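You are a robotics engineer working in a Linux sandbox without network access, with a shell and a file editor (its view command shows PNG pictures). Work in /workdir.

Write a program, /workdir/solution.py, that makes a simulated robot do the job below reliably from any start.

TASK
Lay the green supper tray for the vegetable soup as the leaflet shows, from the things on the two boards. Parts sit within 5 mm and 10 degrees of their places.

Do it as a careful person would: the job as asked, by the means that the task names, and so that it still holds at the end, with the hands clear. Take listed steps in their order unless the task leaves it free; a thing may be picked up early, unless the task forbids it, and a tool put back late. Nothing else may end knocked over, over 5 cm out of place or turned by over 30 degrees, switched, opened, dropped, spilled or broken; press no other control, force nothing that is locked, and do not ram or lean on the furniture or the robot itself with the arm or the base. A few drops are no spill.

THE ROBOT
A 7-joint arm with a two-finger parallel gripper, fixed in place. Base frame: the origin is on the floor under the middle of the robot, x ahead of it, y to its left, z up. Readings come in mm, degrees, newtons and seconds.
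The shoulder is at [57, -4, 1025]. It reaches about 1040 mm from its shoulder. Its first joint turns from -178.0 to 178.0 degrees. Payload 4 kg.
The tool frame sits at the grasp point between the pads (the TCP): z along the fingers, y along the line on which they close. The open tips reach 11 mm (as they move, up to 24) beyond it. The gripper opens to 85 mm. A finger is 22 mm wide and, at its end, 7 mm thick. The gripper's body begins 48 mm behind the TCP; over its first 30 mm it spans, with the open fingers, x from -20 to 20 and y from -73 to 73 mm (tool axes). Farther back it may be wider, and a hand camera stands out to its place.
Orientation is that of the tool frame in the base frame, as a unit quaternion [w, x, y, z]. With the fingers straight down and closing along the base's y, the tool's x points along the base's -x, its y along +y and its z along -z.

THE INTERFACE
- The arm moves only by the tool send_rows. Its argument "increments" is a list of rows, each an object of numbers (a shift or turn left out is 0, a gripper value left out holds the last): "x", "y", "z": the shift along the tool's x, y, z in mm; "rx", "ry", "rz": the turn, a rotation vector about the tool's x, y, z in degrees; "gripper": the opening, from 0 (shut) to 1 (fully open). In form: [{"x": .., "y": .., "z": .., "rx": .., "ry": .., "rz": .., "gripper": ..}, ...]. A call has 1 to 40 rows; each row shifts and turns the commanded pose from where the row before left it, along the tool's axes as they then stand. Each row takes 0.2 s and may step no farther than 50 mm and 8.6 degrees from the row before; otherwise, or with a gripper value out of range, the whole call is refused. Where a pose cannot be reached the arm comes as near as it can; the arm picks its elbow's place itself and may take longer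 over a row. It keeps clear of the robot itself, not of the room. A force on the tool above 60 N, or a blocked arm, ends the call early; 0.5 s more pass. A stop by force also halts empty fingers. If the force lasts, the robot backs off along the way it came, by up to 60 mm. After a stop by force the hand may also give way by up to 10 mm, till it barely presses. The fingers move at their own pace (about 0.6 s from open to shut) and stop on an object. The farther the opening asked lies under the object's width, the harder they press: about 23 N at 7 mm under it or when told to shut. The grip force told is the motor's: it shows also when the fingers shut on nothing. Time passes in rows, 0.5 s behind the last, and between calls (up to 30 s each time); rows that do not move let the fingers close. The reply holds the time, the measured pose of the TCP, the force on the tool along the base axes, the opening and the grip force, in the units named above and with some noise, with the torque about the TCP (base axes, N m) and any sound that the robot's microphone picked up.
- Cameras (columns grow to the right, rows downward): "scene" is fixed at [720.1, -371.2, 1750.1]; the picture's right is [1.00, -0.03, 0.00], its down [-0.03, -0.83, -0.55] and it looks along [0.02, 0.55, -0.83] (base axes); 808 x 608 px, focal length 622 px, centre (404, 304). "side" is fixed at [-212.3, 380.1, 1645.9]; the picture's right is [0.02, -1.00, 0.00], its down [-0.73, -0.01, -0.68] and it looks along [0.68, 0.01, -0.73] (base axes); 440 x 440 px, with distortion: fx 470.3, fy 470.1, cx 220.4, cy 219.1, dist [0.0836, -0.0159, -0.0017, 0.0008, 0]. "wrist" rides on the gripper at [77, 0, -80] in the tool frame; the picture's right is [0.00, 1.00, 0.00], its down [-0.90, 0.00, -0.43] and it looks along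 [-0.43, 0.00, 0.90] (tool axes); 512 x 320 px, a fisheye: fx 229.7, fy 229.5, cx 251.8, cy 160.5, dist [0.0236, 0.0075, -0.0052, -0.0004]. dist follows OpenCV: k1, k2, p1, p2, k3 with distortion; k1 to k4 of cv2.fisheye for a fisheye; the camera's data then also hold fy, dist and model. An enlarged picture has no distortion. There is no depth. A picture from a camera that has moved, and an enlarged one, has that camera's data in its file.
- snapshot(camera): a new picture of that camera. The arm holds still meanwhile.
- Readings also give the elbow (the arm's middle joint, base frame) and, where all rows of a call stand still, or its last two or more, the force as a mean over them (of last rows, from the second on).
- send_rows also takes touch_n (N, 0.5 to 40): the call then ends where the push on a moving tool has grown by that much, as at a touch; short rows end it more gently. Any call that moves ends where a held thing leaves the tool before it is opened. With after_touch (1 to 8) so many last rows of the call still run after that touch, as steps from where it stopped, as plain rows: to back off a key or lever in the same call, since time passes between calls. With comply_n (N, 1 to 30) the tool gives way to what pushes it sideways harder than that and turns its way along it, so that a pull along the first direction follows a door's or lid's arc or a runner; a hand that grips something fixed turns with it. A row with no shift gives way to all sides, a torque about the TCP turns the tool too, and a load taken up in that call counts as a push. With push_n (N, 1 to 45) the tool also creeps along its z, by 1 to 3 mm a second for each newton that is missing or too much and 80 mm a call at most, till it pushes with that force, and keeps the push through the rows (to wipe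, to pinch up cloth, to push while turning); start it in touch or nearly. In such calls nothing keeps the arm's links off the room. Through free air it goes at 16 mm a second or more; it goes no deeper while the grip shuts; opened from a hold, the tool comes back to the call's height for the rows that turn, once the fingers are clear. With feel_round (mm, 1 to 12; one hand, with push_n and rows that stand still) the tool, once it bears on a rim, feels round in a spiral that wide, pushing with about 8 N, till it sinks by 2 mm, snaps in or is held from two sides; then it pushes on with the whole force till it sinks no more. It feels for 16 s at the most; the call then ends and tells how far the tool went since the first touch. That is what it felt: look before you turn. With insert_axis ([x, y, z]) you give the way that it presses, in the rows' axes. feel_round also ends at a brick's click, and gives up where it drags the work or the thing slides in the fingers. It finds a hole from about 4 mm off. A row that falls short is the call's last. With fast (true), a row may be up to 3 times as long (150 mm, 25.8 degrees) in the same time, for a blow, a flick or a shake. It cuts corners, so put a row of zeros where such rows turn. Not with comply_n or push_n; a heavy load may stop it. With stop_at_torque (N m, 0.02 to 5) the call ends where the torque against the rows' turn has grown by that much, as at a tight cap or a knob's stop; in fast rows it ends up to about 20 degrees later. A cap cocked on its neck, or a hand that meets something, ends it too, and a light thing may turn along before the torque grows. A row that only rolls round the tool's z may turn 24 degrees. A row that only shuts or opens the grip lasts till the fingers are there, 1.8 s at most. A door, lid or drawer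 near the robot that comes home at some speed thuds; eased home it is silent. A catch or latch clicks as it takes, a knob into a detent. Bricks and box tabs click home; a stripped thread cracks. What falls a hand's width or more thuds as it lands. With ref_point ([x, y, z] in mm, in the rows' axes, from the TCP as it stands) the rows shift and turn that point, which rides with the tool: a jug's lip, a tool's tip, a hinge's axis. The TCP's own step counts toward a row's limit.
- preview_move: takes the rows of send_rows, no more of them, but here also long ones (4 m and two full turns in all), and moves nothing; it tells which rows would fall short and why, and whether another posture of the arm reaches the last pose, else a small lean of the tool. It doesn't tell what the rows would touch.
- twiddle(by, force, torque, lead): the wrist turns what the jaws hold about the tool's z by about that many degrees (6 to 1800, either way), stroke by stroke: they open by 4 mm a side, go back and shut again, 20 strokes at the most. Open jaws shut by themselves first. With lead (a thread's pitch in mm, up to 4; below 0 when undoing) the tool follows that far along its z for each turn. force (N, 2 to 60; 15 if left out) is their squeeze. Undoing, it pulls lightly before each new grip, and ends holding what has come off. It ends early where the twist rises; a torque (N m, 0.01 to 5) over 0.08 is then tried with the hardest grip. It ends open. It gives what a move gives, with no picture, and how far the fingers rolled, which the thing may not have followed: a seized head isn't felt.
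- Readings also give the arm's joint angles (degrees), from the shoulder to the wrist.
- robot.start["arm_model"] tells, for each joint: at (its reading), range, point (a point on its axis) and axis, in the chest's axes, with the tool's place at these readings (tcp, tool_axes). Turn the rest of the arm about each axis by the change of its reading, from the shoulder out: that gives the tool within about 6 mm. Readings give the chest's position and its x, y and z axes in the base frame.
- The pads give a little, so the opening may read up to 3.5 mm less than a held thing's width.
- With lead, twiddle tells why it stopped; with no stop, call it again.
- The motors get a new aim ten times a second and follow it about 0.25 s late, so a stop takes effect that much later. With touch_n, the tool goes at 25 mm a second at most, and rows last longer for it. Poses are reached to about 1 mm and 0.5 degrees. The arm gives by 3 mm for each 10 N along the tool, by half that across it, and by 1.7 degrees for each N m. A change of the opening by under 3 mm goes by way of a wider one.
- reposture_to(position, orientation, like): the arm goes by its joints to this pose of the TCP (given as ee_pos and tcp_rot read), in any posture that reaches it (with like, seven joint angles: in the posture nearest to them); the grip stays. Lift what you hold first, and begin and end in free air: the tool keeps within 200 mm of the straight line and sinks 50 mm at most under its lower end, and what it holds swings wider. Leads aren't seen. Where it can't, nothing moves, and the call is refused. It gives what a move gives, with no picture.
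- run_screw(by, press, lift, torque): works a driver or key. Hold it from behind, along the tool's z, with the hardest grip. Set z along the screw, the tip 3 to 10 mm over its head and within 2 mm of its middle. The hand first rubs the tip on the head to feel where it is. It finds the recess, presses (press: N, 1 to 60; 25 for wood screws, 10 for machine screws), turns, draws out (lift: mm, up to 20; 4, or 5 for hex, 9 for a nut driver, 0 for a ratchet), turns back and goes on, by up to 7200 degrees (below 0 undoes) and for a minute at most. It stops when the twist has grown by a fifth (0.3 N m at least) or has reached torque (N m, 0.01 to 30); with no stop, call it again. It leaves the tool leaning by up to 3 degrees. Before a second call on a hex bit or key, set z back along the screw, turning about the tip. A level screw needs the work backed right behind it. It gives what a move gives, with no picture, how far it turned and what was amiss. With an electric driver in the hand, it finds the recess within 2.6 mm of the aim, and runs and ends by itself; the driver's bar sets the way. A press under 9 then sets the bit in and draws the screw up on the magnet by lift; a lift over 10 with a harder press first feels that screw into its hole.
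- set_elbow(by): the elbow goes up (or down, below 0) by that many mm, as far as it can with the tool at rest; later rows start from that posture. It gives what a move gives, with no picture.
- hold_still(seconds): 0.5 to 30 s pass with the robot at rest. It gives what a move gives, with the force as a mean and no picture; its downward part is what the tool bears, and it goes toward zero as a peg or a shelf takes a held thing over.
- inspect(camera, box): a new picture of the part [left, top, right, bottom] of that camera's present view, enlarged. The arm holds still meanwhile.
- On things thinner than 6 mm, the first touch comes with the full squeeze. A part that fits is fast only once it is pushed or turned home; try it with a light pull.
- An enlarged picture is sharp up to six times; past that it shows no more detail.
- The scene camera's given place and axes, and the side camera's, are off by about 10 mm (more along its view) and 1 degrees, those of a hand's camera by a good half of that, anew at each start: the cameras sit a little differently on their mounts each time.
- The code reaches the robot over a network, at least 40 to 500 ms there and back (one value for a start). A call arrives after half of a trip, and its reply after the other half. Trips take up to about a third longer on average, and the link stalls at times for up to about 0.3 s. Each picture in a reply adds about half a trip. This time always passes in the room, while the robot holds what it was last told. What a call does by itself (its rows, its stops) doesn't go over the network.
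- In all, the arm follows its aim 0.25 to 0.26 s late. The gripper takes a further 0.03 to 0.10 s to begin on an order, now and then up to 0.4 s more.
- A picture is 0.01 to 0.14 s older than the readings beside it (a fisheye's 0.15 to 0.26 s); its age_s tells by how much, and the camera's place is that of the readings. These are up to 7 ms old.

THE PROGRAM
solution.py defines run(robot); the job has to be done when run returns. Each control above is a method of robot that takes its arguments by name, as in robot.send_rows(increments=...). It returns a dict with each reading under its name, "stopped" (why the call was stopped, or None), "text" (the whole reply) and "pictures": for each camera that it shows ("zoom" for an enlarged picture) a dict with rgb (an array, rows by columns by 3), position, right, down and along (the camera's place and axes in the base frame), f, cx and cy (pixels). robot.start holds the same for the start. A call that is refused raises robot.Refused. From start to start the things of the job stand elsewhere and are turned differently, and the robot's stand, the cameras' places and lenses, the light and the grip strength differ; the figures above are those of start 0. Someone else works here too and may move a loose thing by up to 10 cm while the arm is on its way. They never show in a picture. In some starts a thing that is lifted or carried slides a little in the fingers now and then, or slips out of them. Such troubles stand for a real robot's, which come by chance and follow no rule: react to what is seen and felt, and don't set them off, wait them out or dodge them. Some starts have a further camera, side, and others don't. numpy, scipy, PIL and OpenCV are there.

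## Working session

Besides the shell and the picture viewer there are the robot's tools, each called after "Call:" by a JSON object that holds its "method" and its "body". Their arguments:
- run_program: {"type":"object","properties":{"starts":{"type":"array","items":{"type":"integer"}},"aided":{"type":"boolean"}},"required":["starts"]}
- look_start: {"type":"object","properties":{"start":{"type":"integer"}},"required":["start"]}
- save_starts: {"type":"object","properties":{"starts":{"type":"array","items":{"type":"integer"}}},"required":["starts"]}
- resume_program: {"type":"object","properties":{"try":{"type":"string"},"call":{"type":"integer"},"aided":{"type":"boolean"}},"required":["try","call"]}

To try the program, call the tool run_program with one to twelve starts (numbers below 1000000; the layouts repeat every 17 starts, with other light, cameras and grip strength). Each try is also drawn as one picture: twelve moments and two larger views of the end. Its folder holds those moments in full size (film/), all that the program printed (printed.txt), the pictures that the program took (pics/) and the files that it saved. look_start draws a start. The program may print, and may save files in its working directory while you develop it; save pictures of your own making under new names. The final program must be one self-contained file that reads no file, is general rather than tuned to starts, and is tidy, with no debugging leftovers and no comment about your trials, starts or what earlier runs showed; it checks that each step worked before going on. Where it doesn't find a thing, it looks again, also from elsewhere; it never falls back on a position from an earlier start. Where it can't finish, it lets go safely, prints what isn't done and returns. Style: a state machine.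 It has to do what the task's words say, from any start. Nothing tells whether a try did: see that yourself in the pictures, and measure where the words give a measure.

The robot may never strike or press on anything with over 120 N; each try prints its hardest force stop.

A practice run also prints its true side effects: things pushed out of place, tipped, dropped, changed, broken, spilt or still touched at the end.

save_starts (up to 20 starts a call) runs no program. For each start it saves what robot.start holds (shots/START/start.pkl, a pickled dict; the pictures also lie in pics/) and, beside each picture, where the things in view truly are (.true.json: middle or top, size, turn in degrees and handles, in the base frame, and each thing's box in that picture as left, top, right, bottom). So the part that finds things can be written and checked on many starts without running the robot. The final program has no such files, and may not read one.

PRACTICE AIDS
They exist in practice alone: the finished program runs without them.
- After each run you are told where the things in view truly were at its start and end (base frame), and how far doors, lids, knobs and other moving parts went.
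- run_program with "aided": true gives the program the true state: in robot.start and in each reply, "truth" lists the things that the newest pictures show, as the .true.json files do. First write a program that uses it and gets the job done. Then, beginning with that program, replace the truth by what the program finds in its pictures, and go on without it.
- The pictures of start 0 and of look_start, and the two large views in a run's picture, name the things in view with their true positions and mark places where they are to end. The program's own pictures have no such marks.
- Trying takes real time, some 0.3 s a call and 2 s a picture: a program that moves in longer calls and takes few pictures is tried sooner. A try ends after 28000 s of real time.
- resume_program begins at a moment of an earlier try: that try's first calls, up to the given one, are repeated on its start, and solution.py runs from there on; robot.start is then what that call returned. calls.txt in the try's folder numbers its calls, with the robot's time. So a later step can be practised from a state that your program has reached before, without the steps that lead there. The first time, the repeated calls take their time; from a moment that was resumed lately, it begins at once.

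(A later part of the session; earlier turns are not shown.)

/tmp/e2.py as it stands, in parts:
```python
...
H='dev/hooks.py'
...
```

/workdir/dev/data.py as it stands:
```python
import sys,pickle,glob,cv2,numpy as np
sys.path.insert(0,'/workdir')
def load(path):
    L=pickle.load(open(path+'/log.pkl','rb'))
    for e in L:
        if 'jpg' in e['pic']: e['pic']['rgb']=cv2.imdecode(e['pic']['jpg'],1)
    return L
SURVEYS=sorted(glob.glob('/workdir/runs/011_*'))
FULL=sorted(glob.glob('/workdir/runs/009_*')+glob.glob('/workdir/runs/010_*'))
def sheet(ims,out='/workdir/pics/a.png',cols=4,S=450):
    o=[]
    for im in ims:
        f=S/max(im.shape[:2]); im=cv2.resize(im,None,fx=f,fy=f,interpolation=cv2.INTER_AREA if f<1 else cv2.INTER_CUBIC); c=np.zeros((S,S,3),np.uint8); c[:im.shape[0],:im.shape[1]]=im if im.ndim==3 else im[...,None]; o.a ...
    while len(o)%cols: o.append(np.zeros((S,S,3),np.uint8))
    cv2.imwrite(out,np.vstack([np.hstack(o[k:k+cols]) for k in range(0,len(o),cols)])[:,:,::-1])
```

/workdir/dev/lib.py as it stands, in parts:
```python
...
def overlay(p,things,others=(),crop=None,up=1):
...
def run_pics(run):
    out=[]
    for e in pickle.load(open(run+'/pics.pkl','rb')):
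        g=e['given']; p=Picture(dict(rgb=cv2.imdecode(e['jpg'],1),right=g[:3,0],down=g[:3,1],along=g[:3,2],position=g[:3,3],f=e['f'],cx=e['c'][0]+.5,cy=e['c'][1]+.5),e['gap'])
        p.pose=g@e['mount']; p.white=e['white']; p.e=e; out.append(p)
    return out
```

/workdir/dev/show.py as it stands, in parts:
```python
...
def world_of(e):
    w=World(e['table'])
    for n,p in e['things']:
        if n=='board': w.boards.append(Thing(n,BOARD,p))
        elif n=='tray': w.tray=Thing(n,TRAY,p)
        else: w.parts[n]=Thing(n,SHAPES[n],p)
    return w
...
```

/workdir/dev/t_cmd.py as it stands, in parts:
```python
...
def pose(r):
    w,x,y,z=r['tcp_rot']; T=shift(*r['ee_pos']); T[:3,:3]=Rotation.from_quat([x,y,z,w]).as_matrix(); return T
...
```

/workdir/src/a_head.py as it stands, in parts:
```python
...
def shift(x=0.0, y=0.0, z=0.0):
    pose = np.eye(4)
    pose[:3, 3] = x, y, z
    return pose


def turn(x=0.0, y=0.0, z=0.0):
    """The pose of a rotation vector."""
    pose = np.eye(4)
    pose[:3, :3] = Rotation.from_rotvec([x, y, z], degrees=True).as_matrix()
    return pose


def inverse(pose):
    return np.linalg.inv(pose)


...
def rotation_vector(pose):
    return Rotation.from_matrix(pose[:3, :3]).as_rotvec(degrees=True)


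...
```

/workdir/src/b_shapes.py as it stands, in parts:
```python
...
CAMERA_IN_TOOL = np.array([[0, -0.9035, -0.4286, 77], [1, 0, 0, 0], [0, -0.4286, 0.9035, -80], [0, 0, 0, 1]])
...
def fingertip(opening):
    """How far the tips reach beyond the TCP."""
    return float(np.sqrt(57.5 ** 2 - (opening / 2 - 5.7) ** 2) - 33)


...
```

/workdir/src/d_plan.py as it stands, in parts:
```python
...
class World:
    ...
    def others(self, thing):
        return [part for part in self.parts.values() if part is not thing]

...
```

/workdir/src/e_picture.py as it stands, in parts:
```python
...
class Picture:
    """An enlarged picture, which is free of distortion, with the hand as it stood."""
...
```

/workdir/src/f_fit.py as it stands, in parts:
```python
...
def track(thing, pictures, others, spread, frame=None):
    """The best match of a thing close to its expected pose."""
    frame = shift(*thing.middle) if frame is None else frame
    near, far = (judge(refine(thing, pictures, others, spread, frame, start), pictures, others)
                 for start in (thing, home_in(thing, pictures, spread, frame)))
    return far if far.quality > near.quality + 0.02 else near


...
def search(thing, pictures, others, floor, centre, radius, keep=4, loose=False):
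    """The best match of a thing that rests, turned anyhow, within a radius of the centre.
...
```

Call:
{"method": "run_program", "body": {"starts": [207,208,212,213], "aided": true}}

```text
start 207: the program ran to its end; ended at 1230 s after 453 calls; force stops 0; side effects: none; picture: runs/030_start207/film.png
truly, at the start (base frame, mm): green supper tray middle [552.0, 319.0, 738.0], turned -46.0 degrees; cruet block middle [787.0, 130.0, 752.0], turned -44.0 degrees; olive oil cruet middle [673.0, 135.0, 797.0], turned -44.0 degrees; salt pot middle [625.0, 84.0, 769.0], turned -44.0 degrees; pepper pot middle [724.0, 86.0, 769.0], turned -44.0 degrees; almond oil cruet middle [675.0, 36.0, 797.0], turned -44.0 degrees; yellow saucer middle [269.0, 634.0, 749.0], turned -46.0 degrees; yellow bowl middle [373.0, 530.0, 766.0], turned -46.0 degrees; toast rack middle [295.0, 455.0, 754.0], turned 44.0 degrees; toast half middle [754.0, -53.0, 768.0], turned -44.0 degrees; toast half middle [779.0, -27.0, 768.0], turned -44.0 degrees; toast half middle [804.0, -1.0, 768.0], turned -44.0 degrees; yellow spoon middle [203.0, 547.0, 750.0], turned -46.0 degrees; soup spoon middle [638.0, 557.0, 768.0], turned -48.0 degrees; bread slice middle [746.0, 473.0, 769.0]; bread plate middle [728.0, 468.0, 749.0], turned -45.0 degrees
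truly, at the end (base frame, mm): green supper tray middle [552.0, 319.0, 738.0], turned -46.0 degrees; cruet block middle [600.0, 366.0, 747.0], turned -46.0 degrees; olive oil cruet middle [548.0, 418.0, 798.0], turned -45.0 degrees; salt pot middle [584.0, 383.0, 770.0], turned -46.0 degrees; pepper pot middle [617.0, 350.0, 770.0], turned -46.0 degrees; almond oil cruet middle [651.0, 314.0, 798.0], turned -44.0 degrees; yellow saucer middle [471.0, 357.0, 744.0], turned -46.0 degrees; yellow bowl middle [471.0, 358.0, 765.0], turned -46.0 degrees; toast rack middle [595.0, 226.0, 749.0], turned -46.0 degrees; toast half middle [577.0, 208.0, 769.0], turned -46.0 degrees; toast half middle [614.0, 244.0, 769.0], turned -46.0 degrees; toast half middle [596.0, 225.0, 769.0], turned -46.0 degrees; yellow spoon middle [535.0, 284.0, 745.0], turned -137.0 degrees; beech board middle [757.0, 63.0, 742.0], turned -43.0 degrees; bread plate middle [728.0, 468.0, 749.0], turned -45.0 degrees; bread slice middle [746.0, 473.0, 769.0]
The tray is laid.
t 1229.4 cpu 255 MB 755 relaid [] staged {}

start 208: the program ran to its end; ended at 1204 s after 522 calls; force stops 0; side effects: none; picture: runs/030_start208/film.png
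truly, at the start (base frame, mm): green supper tray middle [498.0, 299.0, 738.0], turned -45.0 degrees; cruet block middle [816.0, 139.0, 752.0], turned -47.0 degrees; olive oil cruet middle [704.0, 151.0, 797.0], turned -47.0 degrees; salt pot middle [652.0, 104.0, 769.0], turned -47.0 degrees; pepper pot middle [751.0, 100.0, 769.0], turned -47.0 degrees; almond oil cruet middle [700.0, 52.0, 797.0], turned -47.0 degrees; yellow saucer middle [253.0, 666.0, 749.0], turned -49.0 degrees; yellow bowl middle [351.0, 556.0, 766.0], turned -49.0 degrees; toast rack middle [269.0, 486.0, 754.0], turned 41.0 degrees; toast half middle [772.0, -41.0, 768.0], turned -47.0 degrees; toast half middle [799.0, -17.0, 768.0], turned -47.0 degrees; toast half middle [825.0, 7.0, 768.0], turned -47.0 degrees; yellow spoon middle [182.0, 583.0, 750.0], turned -49.0 degrees; beech board middle [782.0, 74.0, 742.0], turned -47.0 degrees
truly, at the end (base frame, mm): green supper tray middle [498.0, 299.0, 738.0], turned -45.0 degrees; cruet block middle [545.0, 346.0, 747.0], turned -45.0 degrees; olive oil cruet middle [494.0, 397.0, 798.0], turned -45.0 degrees; salt pot middle [528.0, 363.0, 770.0], turned -45.0 degrees; pepper pot middle [562.0, 330.0, 770.0], turned -40.0 degrees; almond oil cruet middle [596.0, 295.0, 798.0], turned -43.0 degrees; yellow saucer middle [417.0, 336.0, 744.0], turned -47.0 degrees; yellow bowl middle [417.0, 336.0, 765.0], turned -45.0 degrees; toast rack middle [546.0, 208.0, 749.0], turned -44.0 degrees; toast half middle [529.0, 190.0, 769.0], turned -44.0 degrees; toast half middle [546.0, 208.0, 769.0], turned -44.0 degrees; toast half middle [563.0, 228.0, 769.0], turned -44.0 degrees; yellow spoon middle [481.0, 263.0, 745.0], turned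 -135.0 degrees; beech board middle [782.0, 74.0, 742.0], turned -47.0 degrees
cruet block: the fingers met something beside it
The tray is laid.
t 1204.1 cpu 281 MB 774 relaid ['saucer'] staged {}

start 212: the program ran to its end; ended at 1153 s after 478 calls; force stops 0; side effects: none; picture: runs/030_start212/film.png
truly, at the start (base frame, mm): green supper tray middle [528.0, 301.0, 738.0], turned -41.0 degrees; cruet block middle [801.0, 142.0, 752.0], turned -43.0 degrees; olive oil cruet middle [688.0, 145.0, 797.0], turned -43.0 degrees; salt pot middle [640.0, 94.0, 769.0], turned -43.0 degrees; pepper pot middle [739.0, 98.0, 769.0], turned -43.0 degrees; almond oil cruet middle [691.0, 46.0, 797.0], turned -43.0 degrees; yellow saucer middle [298.0, 651.0, 749.0], turned -45.0 degrees; yellow bowl middle [403.0, 548.0, 766.0], turned -45.0 degrees; toast rack middle [326.0, 472.0, 754.0], turned 45.0 degrees; toast half middle [771.0, -41.0, 768.0], turned -43.0 degrees; toast half middle [795.0, -15.0, 768.0], turned -43.0 degrees; toast half middle [820.0, 11.0, 768.0], turned -43.0 degrees; yellow spoon middle [233.0, 564.0, 750.0], turned -45.0 degrees; beech board middle [772.0, 74.0, 742.0], turned -43.0 degrees
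truly, at the end (base frame, mm): green supper tray middle [528.0, 301.0, 738.0], turned -41.0 degrees; cruet block middle [572.0, 352.0, 747.0], turned -41.0 degrees; olive oil cruet middle [518.0, 401.0, 798.0], turned -41.0 degrees; salt pot middle [555.0, 369.0, 770.0], turned -41.0 degrees; pepper pot middle [591.0, 337.0, 770.0], turned -41.0 degrees; almond oil cruet middle [627.0, 304.0, 798.0], turned -41.0 degrees; yellow saucer middle [445.0, 332.0, 744.0], turned -40.0 degrees; yellow bowl middle [445.0, 333.0, 765.0], turned -40.0 degrees; toast rack middle [581.0, 214.0, 749.0], turned -41.0 degrees; toast half middle [582.0, 214.0, 769.0], turned -41.0 degrees; toast half middle [598.0, 234.0, 769.0], turned -41.0 degrees; toast half middle [565.0, 195.0, 769.0], turned -41.0 degrees; yellow spoon middle [514.0, 265.0, 745.0], turned -131.0 degrees; beech board middle [772.0, 75.0, 742.0], turned -43.0 degrees; bread plate middle [728.0, 467.0, 749.0], turned -45.0 degrees; bread slice middle [746.0, 473.0, 769.0]
toast rack: it is no longer where it was
The tray is laid.
t 1152.9 cpu 325 MB 757 relaid ['saucer'] staged {}

start 213: the program ran to its end; ended at 1130 s after 457 calls; force stops 0; side effects: none; picture: runs/030_start213/film.png
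truly, at the start (base frame, mm): green supper tray middle [525.0, 308.0, 738.0], turned -46.0 degrees; cruet block middle [800.0, 149.0, 752.0], turned -45.0 degrees; olive oil cruet middle [687.0, 155.0, 797.0], turned -45.0 degrees; salt pot middle [638.0, 105.0, 769.0], turned -45.0 degrees; pepper pot middle [737.0, 106.0, 769.0], turned -45.0 degrees; almond oil cruet middle [688.0, 56.0, 797.0], turned -45.0 degrees; yellow saucer middle [292.0, 669.0, 749.0], turned -49.0 degrees; yellow bowl middle [390.0, 559.0, 766.0], turned -49.0 degrees; toast rack middle [309.0, 488.0, 754.0], turned 41.0 degrees; toast half middle [765.0, -34.0, 768.0], turned -45.0 degrees; toast half middle [790.0, -8.0, 768.0], turned -45.0 degrees; toast half middle [815.0, 17.0, 768.0], turned -45.0 degrees; yellow spoon middle [221.0, 585.0, 750.0], turned -49.0 degrees; beech board middle [769.0, 81.0, 742.0], turned -45.0 degrees
truly, at the end (base frame, mm): green supper tray middle [524.0, 308.0, 738.0], turned -46.0 degrees; cruet block middle [573.0, 355.0, 747.0], turned -46.0 degrees; olive oil cruet middle [524.0, 407.0, 798.0], turned -45.0 degrees; salt pot middle [558.0, 372.0, 770.0], turned -45.0 degrees; pepper pot middle [592.0, 338.0, 770.0], turned -46.0 degrees; almond oil cruet middle [625.0, 303.0, 798.0], turned -46.0 degrees; yellow saucer middle [443.0, 345.0, 744.0], turned -47.0 degrees; yellow bowl middle [444.0, 345.0, 765.0], turned -45.0 degrees; toast rack middle [570.0, 216.0, 749.0], turned -46.0 degrees; toast half middle [552.0, 199.0, 769.0], turned -46.0 degrees; toast half middle [571.0, 217.0, 769.0], turned -46.0 degrees; toast half middle [588.0, 236.0, 769.0], turned -46.0 degrees; yellow spoon middle [507.0, 273.0, 745.0], turned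 -136.0 degrees; beech board middle [769.0, 81.0, 742.0], turned -45.0 degrees; bread plate middle [728.0, 468.0, 749.0], turned -45.0 degrees; bread slice middle [746.0, 473.0, 769.0]
The tray is laid.
t 1130.1 cpu 258 MB 760 relaid [] staged {}
```

```bash
cd /workdir; cp dev/plain_v1.py solution.py; python -m dev.score runs/030_start2*; ls runs/028_start207/pics | grep png | tr '\n' ' ' | head -c 2400; echo; cat runs/028_start207/pics/$(ls runs/028_start207/pics | grep json | sed -n 60p) | head -c 900; echo; cat runs/028_start207/printed.txt; grep -n "def sheet" -A10 dev/data.py
```

```text
030_start207 max 2.9 mm 1 deg | block 0.8 olive 1.2 salt 1.0 pepper 2.1 almond 1.4 saucer 1.2 bowl 1.5 rack 2.9 t1 2.7 t2 2.7 t3 2.1 spoon 0.8
030_start208 max 2.1 mm 1 deg | block 0.0 olive 0.9 salt 0.1 pepper 0.9 almond 0.9 saucer 0.6 bowl 0.6 rack 0.8 t1 1.8 t2 0.8 t3 2.1 spoon 0.5
030_start212 max 2.5 mm 0 deg | block 0.9 olive 2.4 salt 2.5 pepper 2.0 almond 0.8 saucer 0.2 bowl 1.1 rack 0.7 t1 0.8 t2 0.8 t3 1.3 spoon 0.8
030_start213 max 3.7 mm 0 deg | block 1.4 olive 2.9 salt 2.9 pepper 3.7 almond 2.8 saucer 1.6 bowl 1.0 rack 0.4 t1 0.9 t2 1.6 t3 2.2 spoon 0.8
000_scene.png 000_side.png 000_wrist.png 001_zoom.png 006_zoom.png 009_zoom.png 012_zoom.png 015_zoom.png 017_zoom.png 020_zoom.png 022_zoom.png 025_zoom.png 028_zoom.png 031_zoom.png 034_zoom.png 037_zoom.png 039_zoom.png 042_zoom.png 046_zoom.png 051_zoom.png 063_zoom.png 065_zoom.png 068_zoom.png 071_zoom.png 076_zoom.png 081_zoom.png 085_zoom.png 087_zoom.png 102_zoom.png 104_zoom.png 107_zoom.png 113_zoom.png 117_zoom.png 124_zoom.png 127_zoom.png 130_zoom.png 144_zoom.png 146_zoom.png 149_zoom.png 154_zoom.png 159_zoom.png 165_zoom.png 168_zoom.png 171_zoom.png 184_zoom.png 186_zoom.png 188_zoom.png 192_zoom.png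 196_zoom.png 203_zoom.png 207_zoom.png 209_zoom.png 220_zoom.png 222_zoom.png 224_zoom.png 227_zoom.png 232_zoom.png 239_zoom.png 242_zoom.png 244_zoom.png 248_zoom.png 251_zoom.png 259_zoom.png 262_zoom.png 264_zoom.png 267_zoom.png 269_zoom.png 271_zoom.png 273_zoom.png 278_zoom.png 285_zoom.png 288_zoom.png 291_zoom.png 303_zoom.png 305_zoom.png 308_zoom.png 311_zoom.png 315_zoom.png 322_zoom.png 325_zoom.png 328_zoom.png 329_zoom.png 341_zoom.png 343_zoom.png 346_zoom.png 351_zoom.png 355_zoom.png 364_zoom.png 367_zoom.png 375_zoom.png 377_zoom.png 379_zoom.png 381_zoom.png 383_zoom.png 385_zoom.png 388_zoom.png 392_zoom.png 401_zoom.png 404_zoom.png 406_zoom.png 407_zoom.png 422_zoom.png 424_zoom.png 426_zoom.png 431_zoom.png 436_zoom.png 443_zoom.png 446_zoom.png 448_zoom.png 449_zoom.png 464_zoom.png 466_zoom.png 468_zoom.png 473_zoom.png 477_zoom.png 486_zoom.png 490_zoom.png 492_zoom.png 503_zoom.png 505_zoom.png 507_zoom.png 511_zoom.png 515_zoom.png 522_zoom.png 525_zoom.png 527_zoom.png 539_zoom.png 542_zoom.png 544_zoom.png 549_zoom.png 553_zoom.png 559_zoom.png 562_zoom.png 564_zoom.png 565_zoom.png 575_zoom.png 577_zoom.png 579_zoom.png 582_zoom.png 586_zoom.png 593_zoom.png 596_zoom.png 598_zoom.png 599_zoom.png 613_zoom.png 615_zoom.png 617_zoom.png 619_zoom.png 621_zoom.png 623_zoom.png 
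{"position": [724.5, 292.2, 931.8], "right": [-0.2669, -0.9637, -0.0038], "down": [-0.8702, 0.2393, 0.4307], "along": [-0.4142, 0.1183, -0.9025], "f": 296.8, "cx": 257.7, "cy": 187.3, "age_s": 0.241}
cruet block: the fingers met something beside it
almond oil cruet: it is not to be seen in the hand
almond oil cruet: it is not to be seen in the hand
almond oil cruet: it is not to be seen in the hand
bowl: the arm fell short
bowl: it slipped out of the fingers
The tray is laid.
10:def sheet(ims,out='/workdir/pics/a.png',cols=4,S=450):
11-    o=[]
12-    for im in ims:
13-        f=S/max(im.shape[:2]); im=cv2.resize(im,None,fx=f,fy=f,interpolation=cv2.INTER_AREA if f<1 else cv2.INTER_CUBIC); c=np.zeros((S,S,3),np.uint8); c[:im.shape[0],:im.shape[1]]=im if im.ndim==3 else im[...,None]; o.append(c)
14-    while len(o)%cols: o.append(np.zeros((S,S,3),np.uint8))
15-    cv2.imwrite(out,np.vstack([np.hstack(o[k:k+cols]) for k in range(0,len(o),cols)])[:,:,::-1])
```

```bash
cd /workdir; cat > dev/raw.py <<'E'
import sys,cv2
from dev.data import sheet
ims=[]
for k in sys.argv[2:]:
    im=cv2.imread(f'{sys.argv[1]}/pics/{int(k):03d}_zoom.png')[...,::-1].copy(); cv2.putText(im,k,(4,22),0,.8,(0,0,255),2); ims.append(im)
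sheet(ims,cols=4,S=380)
E
python -m dev.raw runs/028_start207 232 239 242 244 248 251 259 262 264 267 269 271 273 278 285 288
```

```text
(no output)
```

View /workdir/pics/a.png

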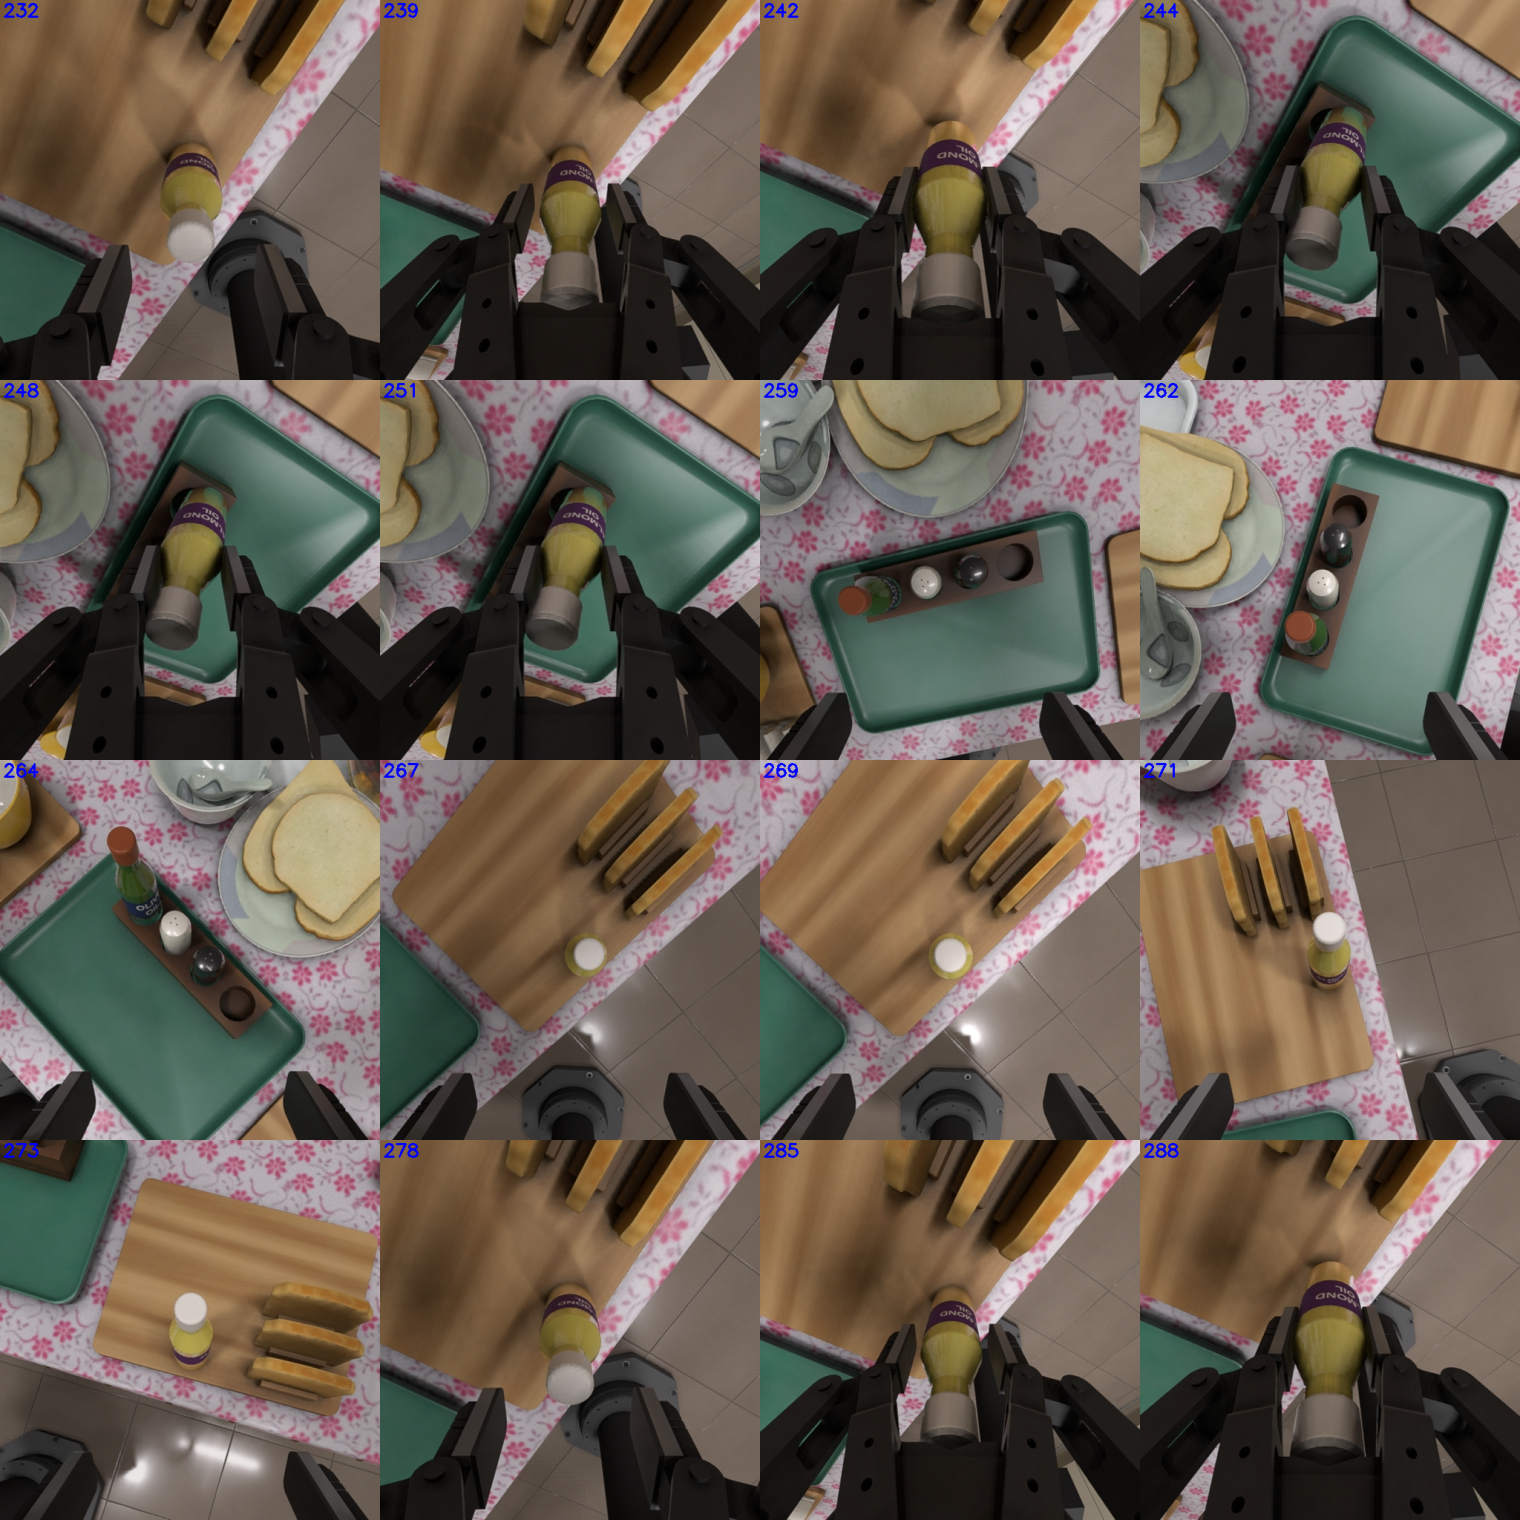

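```bash
cd /workdir; python -m dev.raw runs/028_start207 341 343 346 351 355 364 367 375 377 379 381 383 385 388 392 401; sed -n '318,345p' runs/028_start207/calls.txt | tr '\n' ';'
```

```text
318 883.3 s send_rows;319 885.0 s send_rows;320 886.7 s send_rows;321 888.5 s send_rows;322 891.0 s send_rows;323 891.5 s inspect;324 893.4 s send_rows;325 895.5 s send_rows;326 895.9 s inspect;327 902.3 s send_rows;328 904.0 s send_rows;329 906.7 s send_rows;330 909.3 s send_rows;331 911.0 s send_rows;332 914.9 s send_rows;333 915.3 s inspect;334 919.2 s send_rows;335 919.7 s inspect;336 925.0 s send_rows;337 925.4 s inspect;338 933.6 s send_rows;339 934.0 s inspect;340 941.1 s send_rows;341 941.5 s inspect;342 947.0 s send_rows;343 947.4 s inspect;344 955.5 s send_rows;345 956.0 s inspect;
```

View /workdir/pics/a.png

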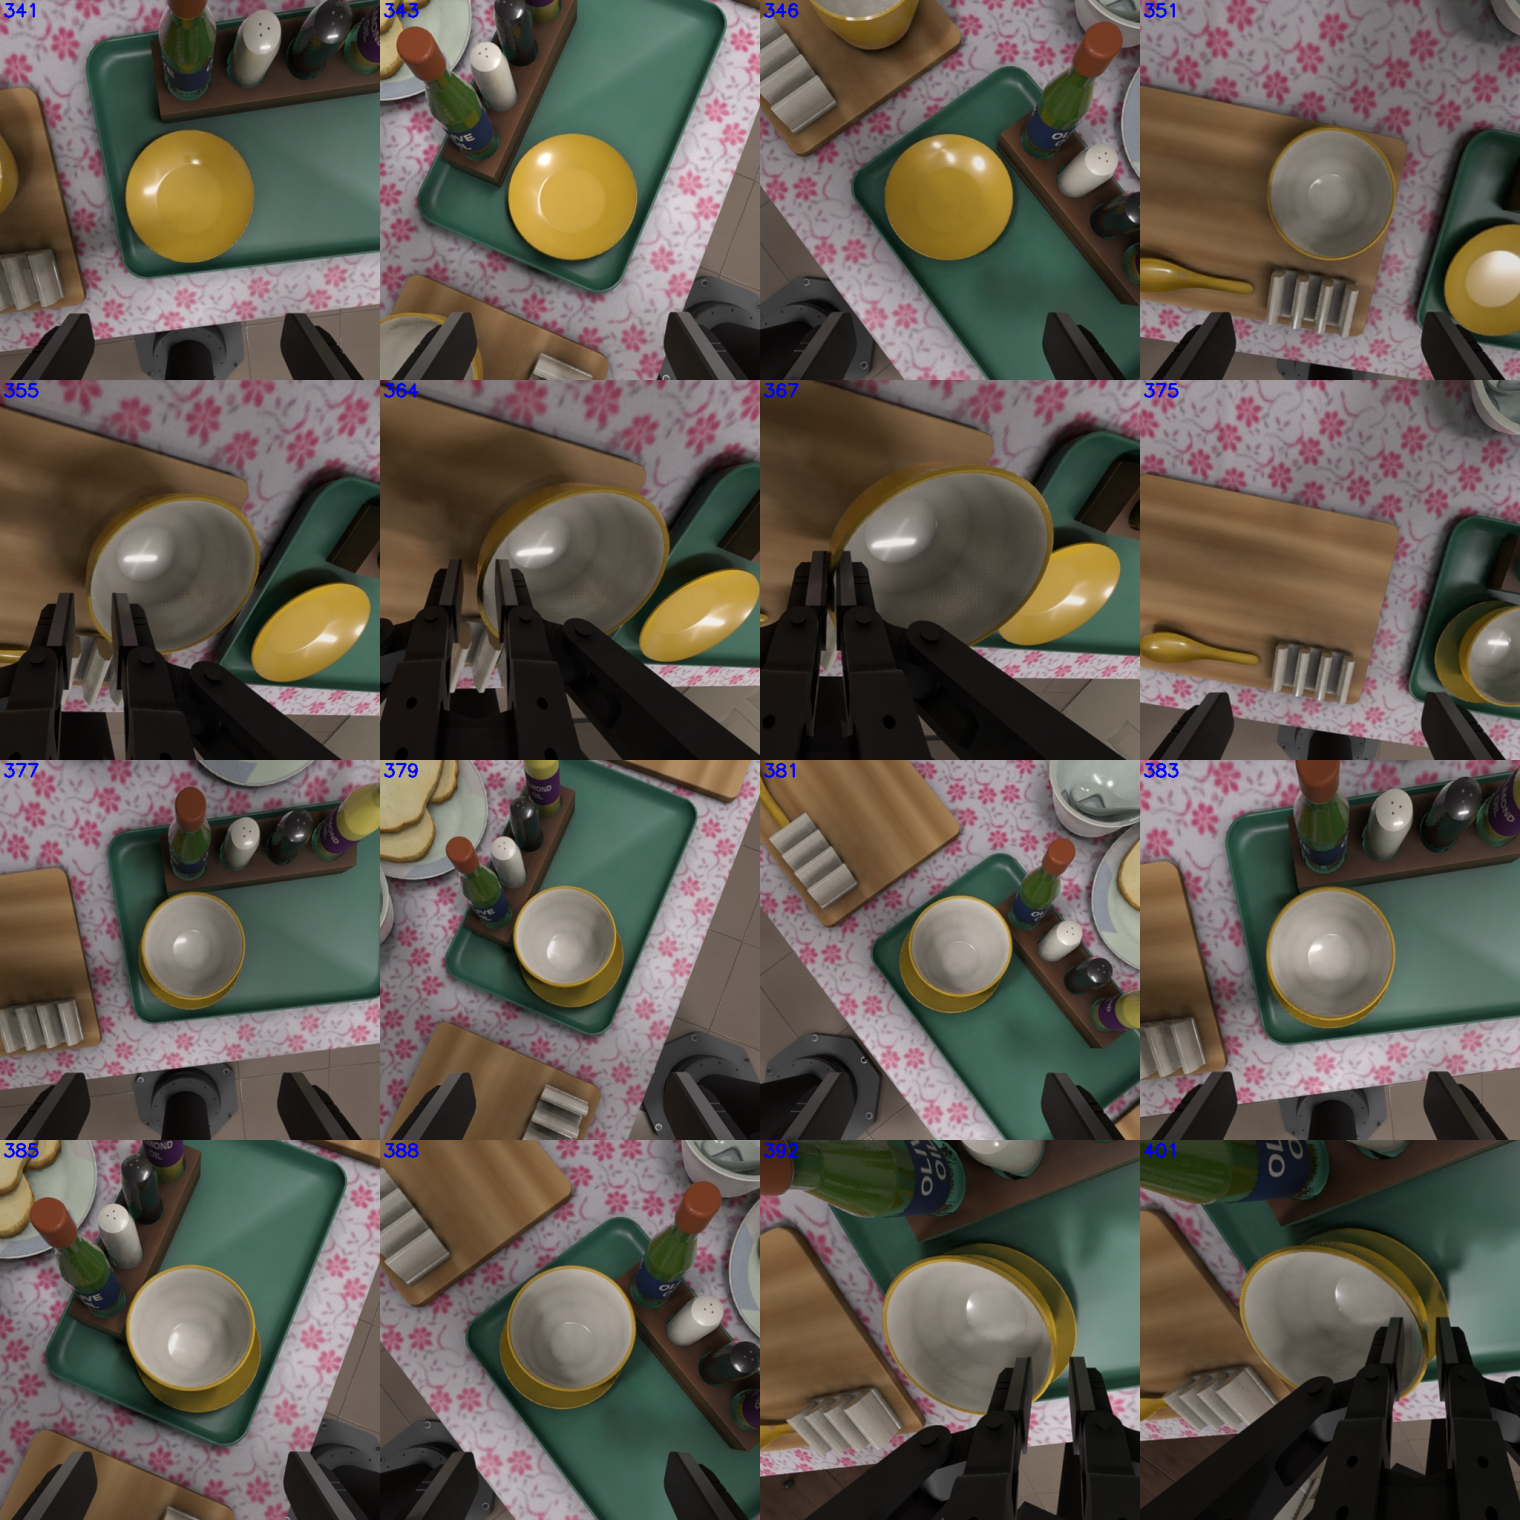

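```bash
cd /workdir; cat > solution.py <<'E'
def run(robot):
    print(robot.start['text']); print(robot.start['stopped'])
E
```

```text
(no output)
```

Call:
{"method": "resume_program", "body": {"try": "028_start207", "call": 327}}

```text
start 207: the program ran to its end; ended at 893 s after 0 calls; force stops 0; side effects: none; picture: runs/031_start207/film.png
truly, at the start (base frame, mm): green supper tray middle [552.0, 319.0, 738.0], turned -46.0 degrees; cruet block middle [787.0, 130.0, 752.0], turned -44.0 degrees; olive oil cruet middle [673.0, 135.0, 797.0], turned -44.0 degrees; salt pot middle [625.0, 84.0, 769.0], turned -44.0 degrees; pepper pot middle [724.0, 86.0, 769.0], turned -44.0 degrees; almond oil cruet middle [675.0, 36.0, 797.0], turned -44.0 degrees; yellow saucer middle [269.0, 634.0, 749.0], turned -46.0 degrees; yellow bowl middle [373.0, 530.0, 766.0], turned -46.0 degrees; toast rack middle [295.0, 455.0, 754.0], turned 44.0 degrees; toast half middle [754.0, -53.0, 768.0], turned -44.0 degrees; toast half middle [779.0, -27.0, 768.0], turned -44.0 degrees; toast half middle [804.0, -1.0, 768.0], turned -44.0 degrees; yellow spoon middle [203.0, 547.0, 750.0], turned -46.0 degrees; soup spoon middle [638.0, 557.0, 768.0], turned -48.0 degrees; bread slice middle [746.0, 473.0, 769.0]; bread plate middle [728.0, 468.0, 749.0], turned -45.0 degrees
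truly, at the end (base frame, mm): green supper tray middle [552.0, 319.0, 738.0], turned -46.0 degrees; cruet block middle [601.0, 365.0, 747.0], turned -46.0 degrees; olive oil cruet middle [550.0, 418.0, 798.0], turned -45.0 degrees; salt pot middle [586.0, 382.0, 770.0], turned -46.0 degrees; pepper pot middle [619.0, 348.0, 770.0], turned -46.0 degrees; almond oil cruet middle [652.0, 314.0, 798.0], turned -43.0 degrees; yellow saucer middle [477.0, 353.0, 744.0], turned -45.0 degrees; yellow bowl middle [479.0, 345.0, 765.0], turned -59.0 degrees; toast rack middle [295.0, 455.0, 754.0], turned 44.0 degrees; toast half middle [754.0, -53.0, 768.0], turned -44.0 degrees; toast half middle [779.0, -27.0, 768.0], turned -44.0 degrees; toast half middle [804.0, -1.0, 768.0], turned -44.0 degrees; yellow spoon middle [203.0, 547.0, 750.0], turned -46.0 degrees; beech board middle [292.0, 556.0, 734.0], turned -46.0 degrees; soup bowl middle [618.0, 575.0, 758.0], turned -45.0 degrees; soup spoon middle [638.0, 557.0, 768.0], turned -48.0 degrees
time: 893.1
ee_pos: [428.0, 385.0, 831.0]
tcp_rot: [0.06, 0.866, 0.495, 0.039]
contact_force: [0.2, -0.2, -0.2]
mean force: [-0.05, 0.79, 1.47]
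moment: [0.01, 0.01, -0.03]
finger_gap: 0.0
grasp_force: 25.5
joint angles: [52.2, 41.7, 2.3, 88.1, 8.7, 48.7, 3.3]
elbow: [236.7, 218.5, 1340.7]
joints allow a turn about the tool's z of: [230.0, -210.0]
chest position: [0.1, 0.1, 1024.7]
chest axes: [[1.0, 0.0, 0.0], [0.0, 1.0, 0.0], [0.0, 0.0, 1.0]]
stopped in row 19: the held thing left the tool; the commanded pose is now the measured one
stopped in row 19: the held thing left the tool; the commanded pose is now the measured one
```

```bash
cd /workdir; cp dev/plain_v1.py solution.py
```

```text
(no output)
```

```bash
cd /workdir; grep -l "fell short" runs/*/log.txt runs/*/printed.txt; grep -h "!!" runs/0[12]*/log.txt runs/030*/log.txt | sed 's/^ *[0-9.]* *!! //; s/\[-\?[0-9.]*, .*//; s/[0-9.]\+/N/g' | cut -c1-200 | sort | uniq -c | sort -rn | head -20
```

```text
runs/014_start3/log.txt
runs/016_start11/log.txt
runs/014_start3/printed.txt
runs/016_start11/printed.txt
runs/028_start207/printed.txt
    382 stopped in row N: the force on the tool changed by as much as was aske [] 
     15 stopped in row N: the force on the tool changed by as much as was ask [] 
      4  ['out of reach, approached as far as the arm can: row N (row N: joint N at its end (N is at the shoulder); short by N mm and N degrees)'] 
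      3 stopped in row N: the held thing left the tool; the commanded pose is  [] 
      1 stopped in row N: the held thing left the tool; the commanded pose is [] 
      1 stopped in row N: the held thing left the tool; the commanded pose is ['heard: thud'] 
      1  ['heard: thud'] 
```

```bash
cd /workdir; grep -B4 -A6 "fell short" runs/016_start11/log.txt runs/014_start3/log.txt | cut -d/ -f3 | cut -c1-230 | head -50; grep -h -B3 -A4 "held thing left" runs/0[12]*/log.txt | cut -c1-200 | head -60
```

```text
log.txt- 601.6 saucer release gap 4.1 sq 22.2 seat err [-1.1 -1.8  0.5] F [ 0.3  0.  -0.4]
log.txt- 607.6 saucer check gap 19.1 sq 0.0 
log.txt- 615.1    pic 51
log.txt- 619.7    !!  ['out of reach, approached as far as the arm can: row 10 (row 10: joint 7 at its end (1 is at the shoulder); short by 8.0 mm and 5.0 degrees)'] [349.9, 380.0, 892.2] [0.0, -0.3, -1.0]
log.txt: 619.7 SETBACK the arm fell short
log.txt- 619.7 saucer recover gap 85.1 sq 0.1 
log.txt- 619.7 saucer look gap 85.1 sq 0.1 
log.txt- 636.2    reposture [42. 16. -4. 98.  3. 55. -8.]
log.txt- 640.4    pic 52
log.txt- 640.4    track saucer n1 0.93
log.txt- 640.4 saucer next_step gap 85.1 sq 0.0 misplaced [1.6 0. ] out
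--
log.txt- 554.2    track tray n1 0.73
log.txt- 554.2    search tray n1 0.57
log.txt- 554.2    route [(438, 396, 150), (440, 378, 149), (433, 352, 145), (422, 322, 141), (412, 293, 123), (413, 275, 95), (435, 275, 70), (481, 298, 48)] 0.3s
log.txt- 565.6    !!  ['out of reach, approached as far as the arm can: row 31 (row 31: joint 6 at its end (1 is at the shoulder); short by 6.0 mm and 1.0 degrees)'] [553.1, 283.0, 826.2] [-0.1, -0.2, -1.4]
log.txt: 565.6 SETBACK the arm fell short
log.txt- 565.6 saucer recover gap 3.6 sq 33.4 
log.txt- 567.5 saucer carry gap 3.6 sq 33.3 
log.txt- 567.5    route [(493, 304, 66), (495, 305, 66), (498, 307, 51), (500, 308, 42), (502, 310, 42), (504, 311, 40), (507, 312, 40), (509, 314, 40), (511, 315, 40)] 0.1s
log.txt- 569.0    !!  ['out of reach, approached as far as the arm can: row 1 (row 1: joint 6 at its end (1 is at the shoulder); short by 4.0 mm and 1.0 degrees)'] [552.7, 284.2, 844.4] [-0.3, 0.4, -1.8]
log.txt: 569.0 SETBACK the arm fell short
log.txt- 569.0 saucer recover gap 3.6 sq 34.0 
log.txt- 570.9 saucer carry gap 3.6 sq 34.0 
log.txt- 570.9    route [(493, 305, 84), (495, 307, 84), (497, 308, 70), (500, 309, 55), (502, 310, 42), (504, 311, 42), (507, 313, 42), (509, 314, 40), (511, 315, 40)] 0.1s
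log.txt- 572.8    !!  ['out of reach, approached as far as the arm can: row 2 (row 2: joint 6 at its end (1 is at the shoulder); short by 11.0 mm and 2.0 degrees)'] [554.7, 283.7, 865.4] [0.6, 0.3, -1.1]
log.txt: 572.8 SETBACK the arm fell short
log.txt- 572.8 saucer recover gap 3.6 sq 34.0 
log.txt- 574.8 saucer put_back gap 3.6 sq 33.9 
log.txt- 574.8    route [(495, 305, 104), (422, 324, 129), (382, 365, 119), (352, 414, 80), (328, 466, 83), (307, 521, 84), (288, 577, 76), (270, 633, 31)] 1.0s
log.txt- 588.3    !! stopped in row 14: the force on the tool changed by as much as was ask [] [251.7, 570.5, 786.7] [-0.2, -0.5, -0.4]
log.txt- 595.1 saucer look gap 20.0 sq 0.1 
log.txt- 604.7    reposture [79. 35. 12. 66. -7. 68. -1.]
 729.8    pic 60
 729.8    track far toast n1 0.86/0.81/0.5  at [803.2   4.3 798.2] lean 0 moved 1.5 ERR [ 0.2  0.3 -1.8] tilt 0/0 yaw 0.3 0.2s
 729.8 far toast carry gap 11.4 sq 11.6 
 736.7    !! stopped in row 29: the held thing left the tool; the commanded pose is [] [685.7, 152.7, 873.8] [-0.1, -0.1, 0.8]
 736.7 SETBACK it slipped out of the fingers
 736.7 far toast recover gap 7.0 sq 0.0 
 739.0 far toast look gap 7.0 sq 0.0 
 744.5    pic 61
--
1010.3    pic 86
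1010.3    track near toast n1 0.84/0.80/0.5  at [749.3 -43.7 799.4] lean 0 moved 0.5 ERR [ 0.3 -0.7 -0.6] tilt 0/0 yaw 0.2 0.2s
1010.3 near toast carry gap 10.5 sq 12.2 
1016.2    !! stopped in row 24: the held thing left the tool; the commanded pose is ['heard: thud'] [683.7, 50.4, 905.0] [1.0, 0.9, -0.2]
1016.2 SETBACK it slipped out of the fingers
1016.2 near toast recover gap 7.5 sq 0.0 
1018.7 near toast look gap 7.5 sq 0.0 
1022.6    pic 87
--
 155.7    pic 12
 155.7    track cruet block n1 0.89/0.58/1.0  at [808.8 131.5 752.5] lean 0 moved 0.6 ERR [-0.2  0.5  0.5] tilt 0/0 yaw -0.3 0.8s
 168.4 cruet block grip gap 65.7 sq 0.1 
 172.6    !! stopped in row 6: the held thing left the tool; the commanded pose is  [] [787.0, 152.9, 801.2] [0.5, -0.6, 0.0]
 172.6 SETBACK it slipped out of the fingers
 172.6 cruet block recover gap 0.3 sq 29.9 
 175.0 cruet block look gap 0.3 sq 29.5 
 181.9    pic 13
--
 168.3    track cruet block n1 0.91/0.57/0.8  at [802.3 142.7 780. ] lean 0 moved 0.8 ERR [ 0.3 -0.3 -1. ] tilt 0/0 yaw -0.1 0.8s
 168.3 cruet block carry gap 54.1 sq 33.2 
 168.3    route [(800, 144, 77), (770, 171, 94), (739, 199, 86), (709, 227, 35), (679, 255, 35), (648, 283, 35), (618, 310, 35), (587, 338, 35)] 0.4s
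 172.4    !! stopped in row 8: the held thing left the tool; the commanded pose is  [] [777.9, 163.0, 847.6] [0.4, -0.6, 0.1]
 172.4    INJECTED DROP [582. 343. 779.] height 35
 174.0 SETBACK it slipped out of the fingers
 174.0 cruet block recover gap 0.0 sq 0 
 176.3 cruet block look gap 0.0 sq 26.0 
--
 172.4    track cruet block n1 0.87/0.54/0.6  at [788.7 113.7 780.5] lean 0 moved 0.5 ERR [-0.3 -0.3  0.5] tilt 0/0 yaw 0.1 0.7s
 172.4 cruet block carry gap 54.2 sq 31.6 
 172.4    route [(788, 115, 37), (762, 146, 38), (736, 177, 86), (710, 208, 68), (684, 239, 36), (658, 270, 36), (632, 301, 36), (606, 332, 36)] 0.5s
 176.9    !! stopped in row 9: the held thing left the tool; the commanded pose is  [] [772.6, 137.9, 819.6] [0.5, 0.5, -0.7]
 176.9 SETBACK it slipped out of the fingers
 176.9 cruet block recover gap 0.0 sq 25.6 
 179.3 cruet block look gap 0.0 sq 24.7 
 186.1    pic 14
```

```bash
cd /workdir; cat > dev/stats.py <<'E'
import sys,re,glob,numpy as np,collections
M=collections.defaultdict(list); H=collections.defaultdict(list); S=collections.Counter(); low=[]
for f in [g for a in sys.argv[1:] for g in sorted(glob.glob(f'runs/{a}*/log.txt'))]:
    prev='';st=''
    for l in open(f):
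        m=re.match(r' *[\d.]+ (\w[\w ]*?) (\w+) gap',l)
        if m:
            if m[2]=='next_step' and st=='check' and 'misplaced' in l:
                v=re.search(r'misplaced \[ *([\d.]+) +([\d.]+)',l); o=re.search(r'out/side (\S+) (\S+)',l); M[m[1]].append((float(v[1]),float(v[2]),float(o[1]),float(o[2])))
            st=m[2]
        m=re.match(r' *[\d.]+ +track (.*?) n1 ([\d.]+)/([\d.]+)/([\d.]+).*moved ([\d.]+)',l)
        if m and st in('carry','grip','reach'):
            H[m[1],st].append((float(m[2]),float(m[3]),float(m[5])))
        if 'SETBACK' in l: S[l.split('SETBACK')[1].strip()[:40]]+=1
for k,v in M.items():
    v=np.array(v); print(f'{k[:10]:10s} n{len(v)} off',np.sort(v[:,0])[[len(v)//2,-3,-2,-1]],'ang',v[:,1].max(),'out %.1f±%.1f side %.1f±%.1f'%(v[:,2].mean(),v[:,2].std(),v[:,3].mean(),v[:,3].std()),'|',' '.join(f"{s} e{np.sort(np.array(H[k,s])[:,0])[:2]} c{np.sort(np.array(H[k,s])[:,1])[:1]} m{np.sort(np.array(H[k,s])[:,2])[-2:]}" for s in('carry',)))
print(S)
E
python dev/stats.py 019 020 025 026 030
```

```text
cruet bloc n19 off [ 0.9  1.4  1.8 47.7] ang 0.5 out 2.5±10.7 side 0.5±0.5 | carry e[0.44 0.53] c[0.52] m[4.6 5.7]
salt pot   n18 off [1.  1.4 1.5 1.6] ang 0.0 out 0.6±0.6 side 0.2±0.5 | carry e[0.77 0.78] c[0.24] m[0.9 0.9]
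pepper pot n18 off [1.2 1.4 1.6 1.7] ang 0.0 out 0.9±0.5 side 0.2±0.5 | carry e[0.75 0.79] c[0.38] m[0.8 0.8]
olive oil  n18 off [0.7 1.3 1.4 1.7] ang 0.0 out 0.5±0.6 side 0.2±0.5 | carry e[0.68 0.7 ] c[0.6] m[0.7 1.1]
almond oil n16 off [0.5 0.9 1.3 1.5] ang 0.0 out 0.5±0.4 side 0.1±0.4 | carry e[0.69 0.75] c[0.74] m[3.  3.5]
saucer     n20 off [1.4 2.9 3.8 5.1] ang 0.0 out 0.2±1.8 side -0.3±0.8 | carry e[0.8  0.84] c[0.11] m[4.2 6.1]
bowl       n17 off [0.9 1.9 2.2 2.6] ang 0.0 out 0.2±0.9 side -0.2±0.8 | carry e[0.84 0.84] c[0.73] m[0.8 0.8]
toast rack n14 off [1.  1.2 1.4 1.8] ang 0.5 out 0.5±0.6 side -0.3±0.4 | carry e[0.63 0.71] c[0.65] m[0.7 1. ]
far toast  n14 off [1.4 1.9 2.  2. ] ang 0.6 out -0.5±0.9 side 1.0±0.4 | carry e[0.82 0.85] c[0.72] m[4.  6.7]
middle toa n14 off [1.4 1.6 1.8 2. ] ang 0.4 out -0.3±0.7 side 1.0±0.3 | carry e[0.73 0.82] c[0.72] m[4.4 4.7]
near toast n13 off [1.  1.4 1.6 2.2] ang 1.1 out -0.5±0.7 side 0.7±0.3 | carry e[0.82 0.83] c[0.74] m[3.2 3.5]
spoon      n13 off [0.9 1.4 1.5 1.6] ang 0.8 out 0.8±0.4 side -0.0±0.6 | carry e[0.81 0.82] c[0.63] m[1.4 2.2]
Counter({'the hand cannot get at it': 10, 'it is no longer where it was': 10, 'it slipped out of the fingers': 5, 'it is not to be seen in the hand': 3, 'the fingers met something beside it': 3, 'it stops short of its place': 1})
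```

```bash
cd /workdir; cat > dev/t_slid.py <<'E'
from dev.lib import *
from dev.show import world_of
import json
P=run_pics('runs/030_start207'); e=[p.e for p in P if p.e['state']=='almond oil cruet carry'][0]; w=world_of(e)
part=w.parts['almond oil cruet']; held=inverse(e['tool'])@part.pose; print(held[:3,3].round(1))
ims=[]
for k in (242,244,248,251):
    d=json.load(open(f'runs/028_start207/pics/{k}_zoom.json')); d['rgb']=cv2.imread(f'runs/028_start207/pics/{k}_zoom.png')[...,::-1].copy()
    p=Picture(d,34); p.pose=p.given@e['mount']; p.white=e['white']; tool=p.given@inverse(CAMERA_IN_TOOL)
    part.pose=tool@held
    pads=tool@shift(z=fingertip(34)-8); pads=pads@turn(y=np.degrees(np.arctan2(-pads[2,0],-pads[2,2])))
    spread=np.array([1,.4,7,.5,4,.7])
    for wd in (1,(5,2,2,3,5,3),(5,6,3,20,4,5),(3,5,3,20,2,3)):
        t=time.time(); m=track(part,[p],w.others(part),spread*wd,pads); print(k,wd,round(m.edges,2),round(m.colour,2),(inverse(pads)@m.thing.pose@inverse(part.pose)@pads)[:3,3].round(1),rotation_vector(inverse(pads)@m.thing.pose@inverse(part.pose)@pads).round(),round(time.time()-t,1))
        if k!=242 and wd!=1: ims.append(overlay(p,[m.thing]))
sheet(ims[:6],cols=3,S=450)
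E
python -m dev.t_slid
```

```text
[ 0.6 -0.2 71.1]
242 1 0.8 0.81 [-0.4 -0.2 -0.1] [-0.  0. -0.] 0.5
242 (5, 2, 2, 3, 5, 3) 0.8 0.81 [-0.6 -0.2  0.3] [-0.  0. -0.] 0.1
242 (5, 6, 3, 20, 4, 5) 0.8 0.81 [-0.7 -0.3  0.4] [-0.  0. -0.] 0.1
242 (3, 5, 3, 20, 2, 3) 0.8 0.81 [-0.6 -0.3  0.3] [-0.  0. -0.] 0.1
244 1 0.29 0.72 [ 0.7  0.4 14.7] [ -0. -10.  -0.] 0.5
244 (5, 2, 2, 3, 5, 3) 0.33 0.75 [-4.4 -0.3 26.9] [ -1. -11.  -0.] 0.2
244 (5, 6, 3, 20, 4, 5) 0.79 0.77 [ 1.1  1.6 21.4] [-10.   3.  -0.] 0.1
244 (3, 5, 3, 20, 2, 3) 0.79 0.77 [ 1.   1.6 21.5] [-10.   3.  -0.] 0.1
248 1 0.32 0.73 [ 0.5  0.3 15.7] [ -0. -10.  -0.] 0.5
248 (5, 2, 2, 3, 5, 3) 0.34 0.74 [-5.4 -0.4 29.7] [-2. -9. -1.] 0.1
248 (5, 6, 3, 20, 4, 5) 0.8 0.77 [ 1.   1.6 21.3] [-10.   3.  -0.] 0.1
248 (3, 5, 3, 20, 2, 3) 0.8 0.77 [ 1.   1.6 21.5] [-10.   3.  -0.] 0.1
251 1 0.32 0.73 [ 0.6  0.3 15.2] [ -0. -10.  -0.] 0.5
251 (5, 2, 2, 3, 5, 3) 0.35 0.75 [-5.4 -0.5 29.1] [ -2. -11.  -1.] 0.1
251 (5, 6, 3, 20, 4, 5) 0.8 0.78 [ 0.9  1.6 21.7] [-10.   3.  -0.] 0.1
251 (3, 5, 3, 20, 2, 3) 0.8 0.78 [ 0.9  1.6 21.6] [-10.   3.  -0.] 0.1
```

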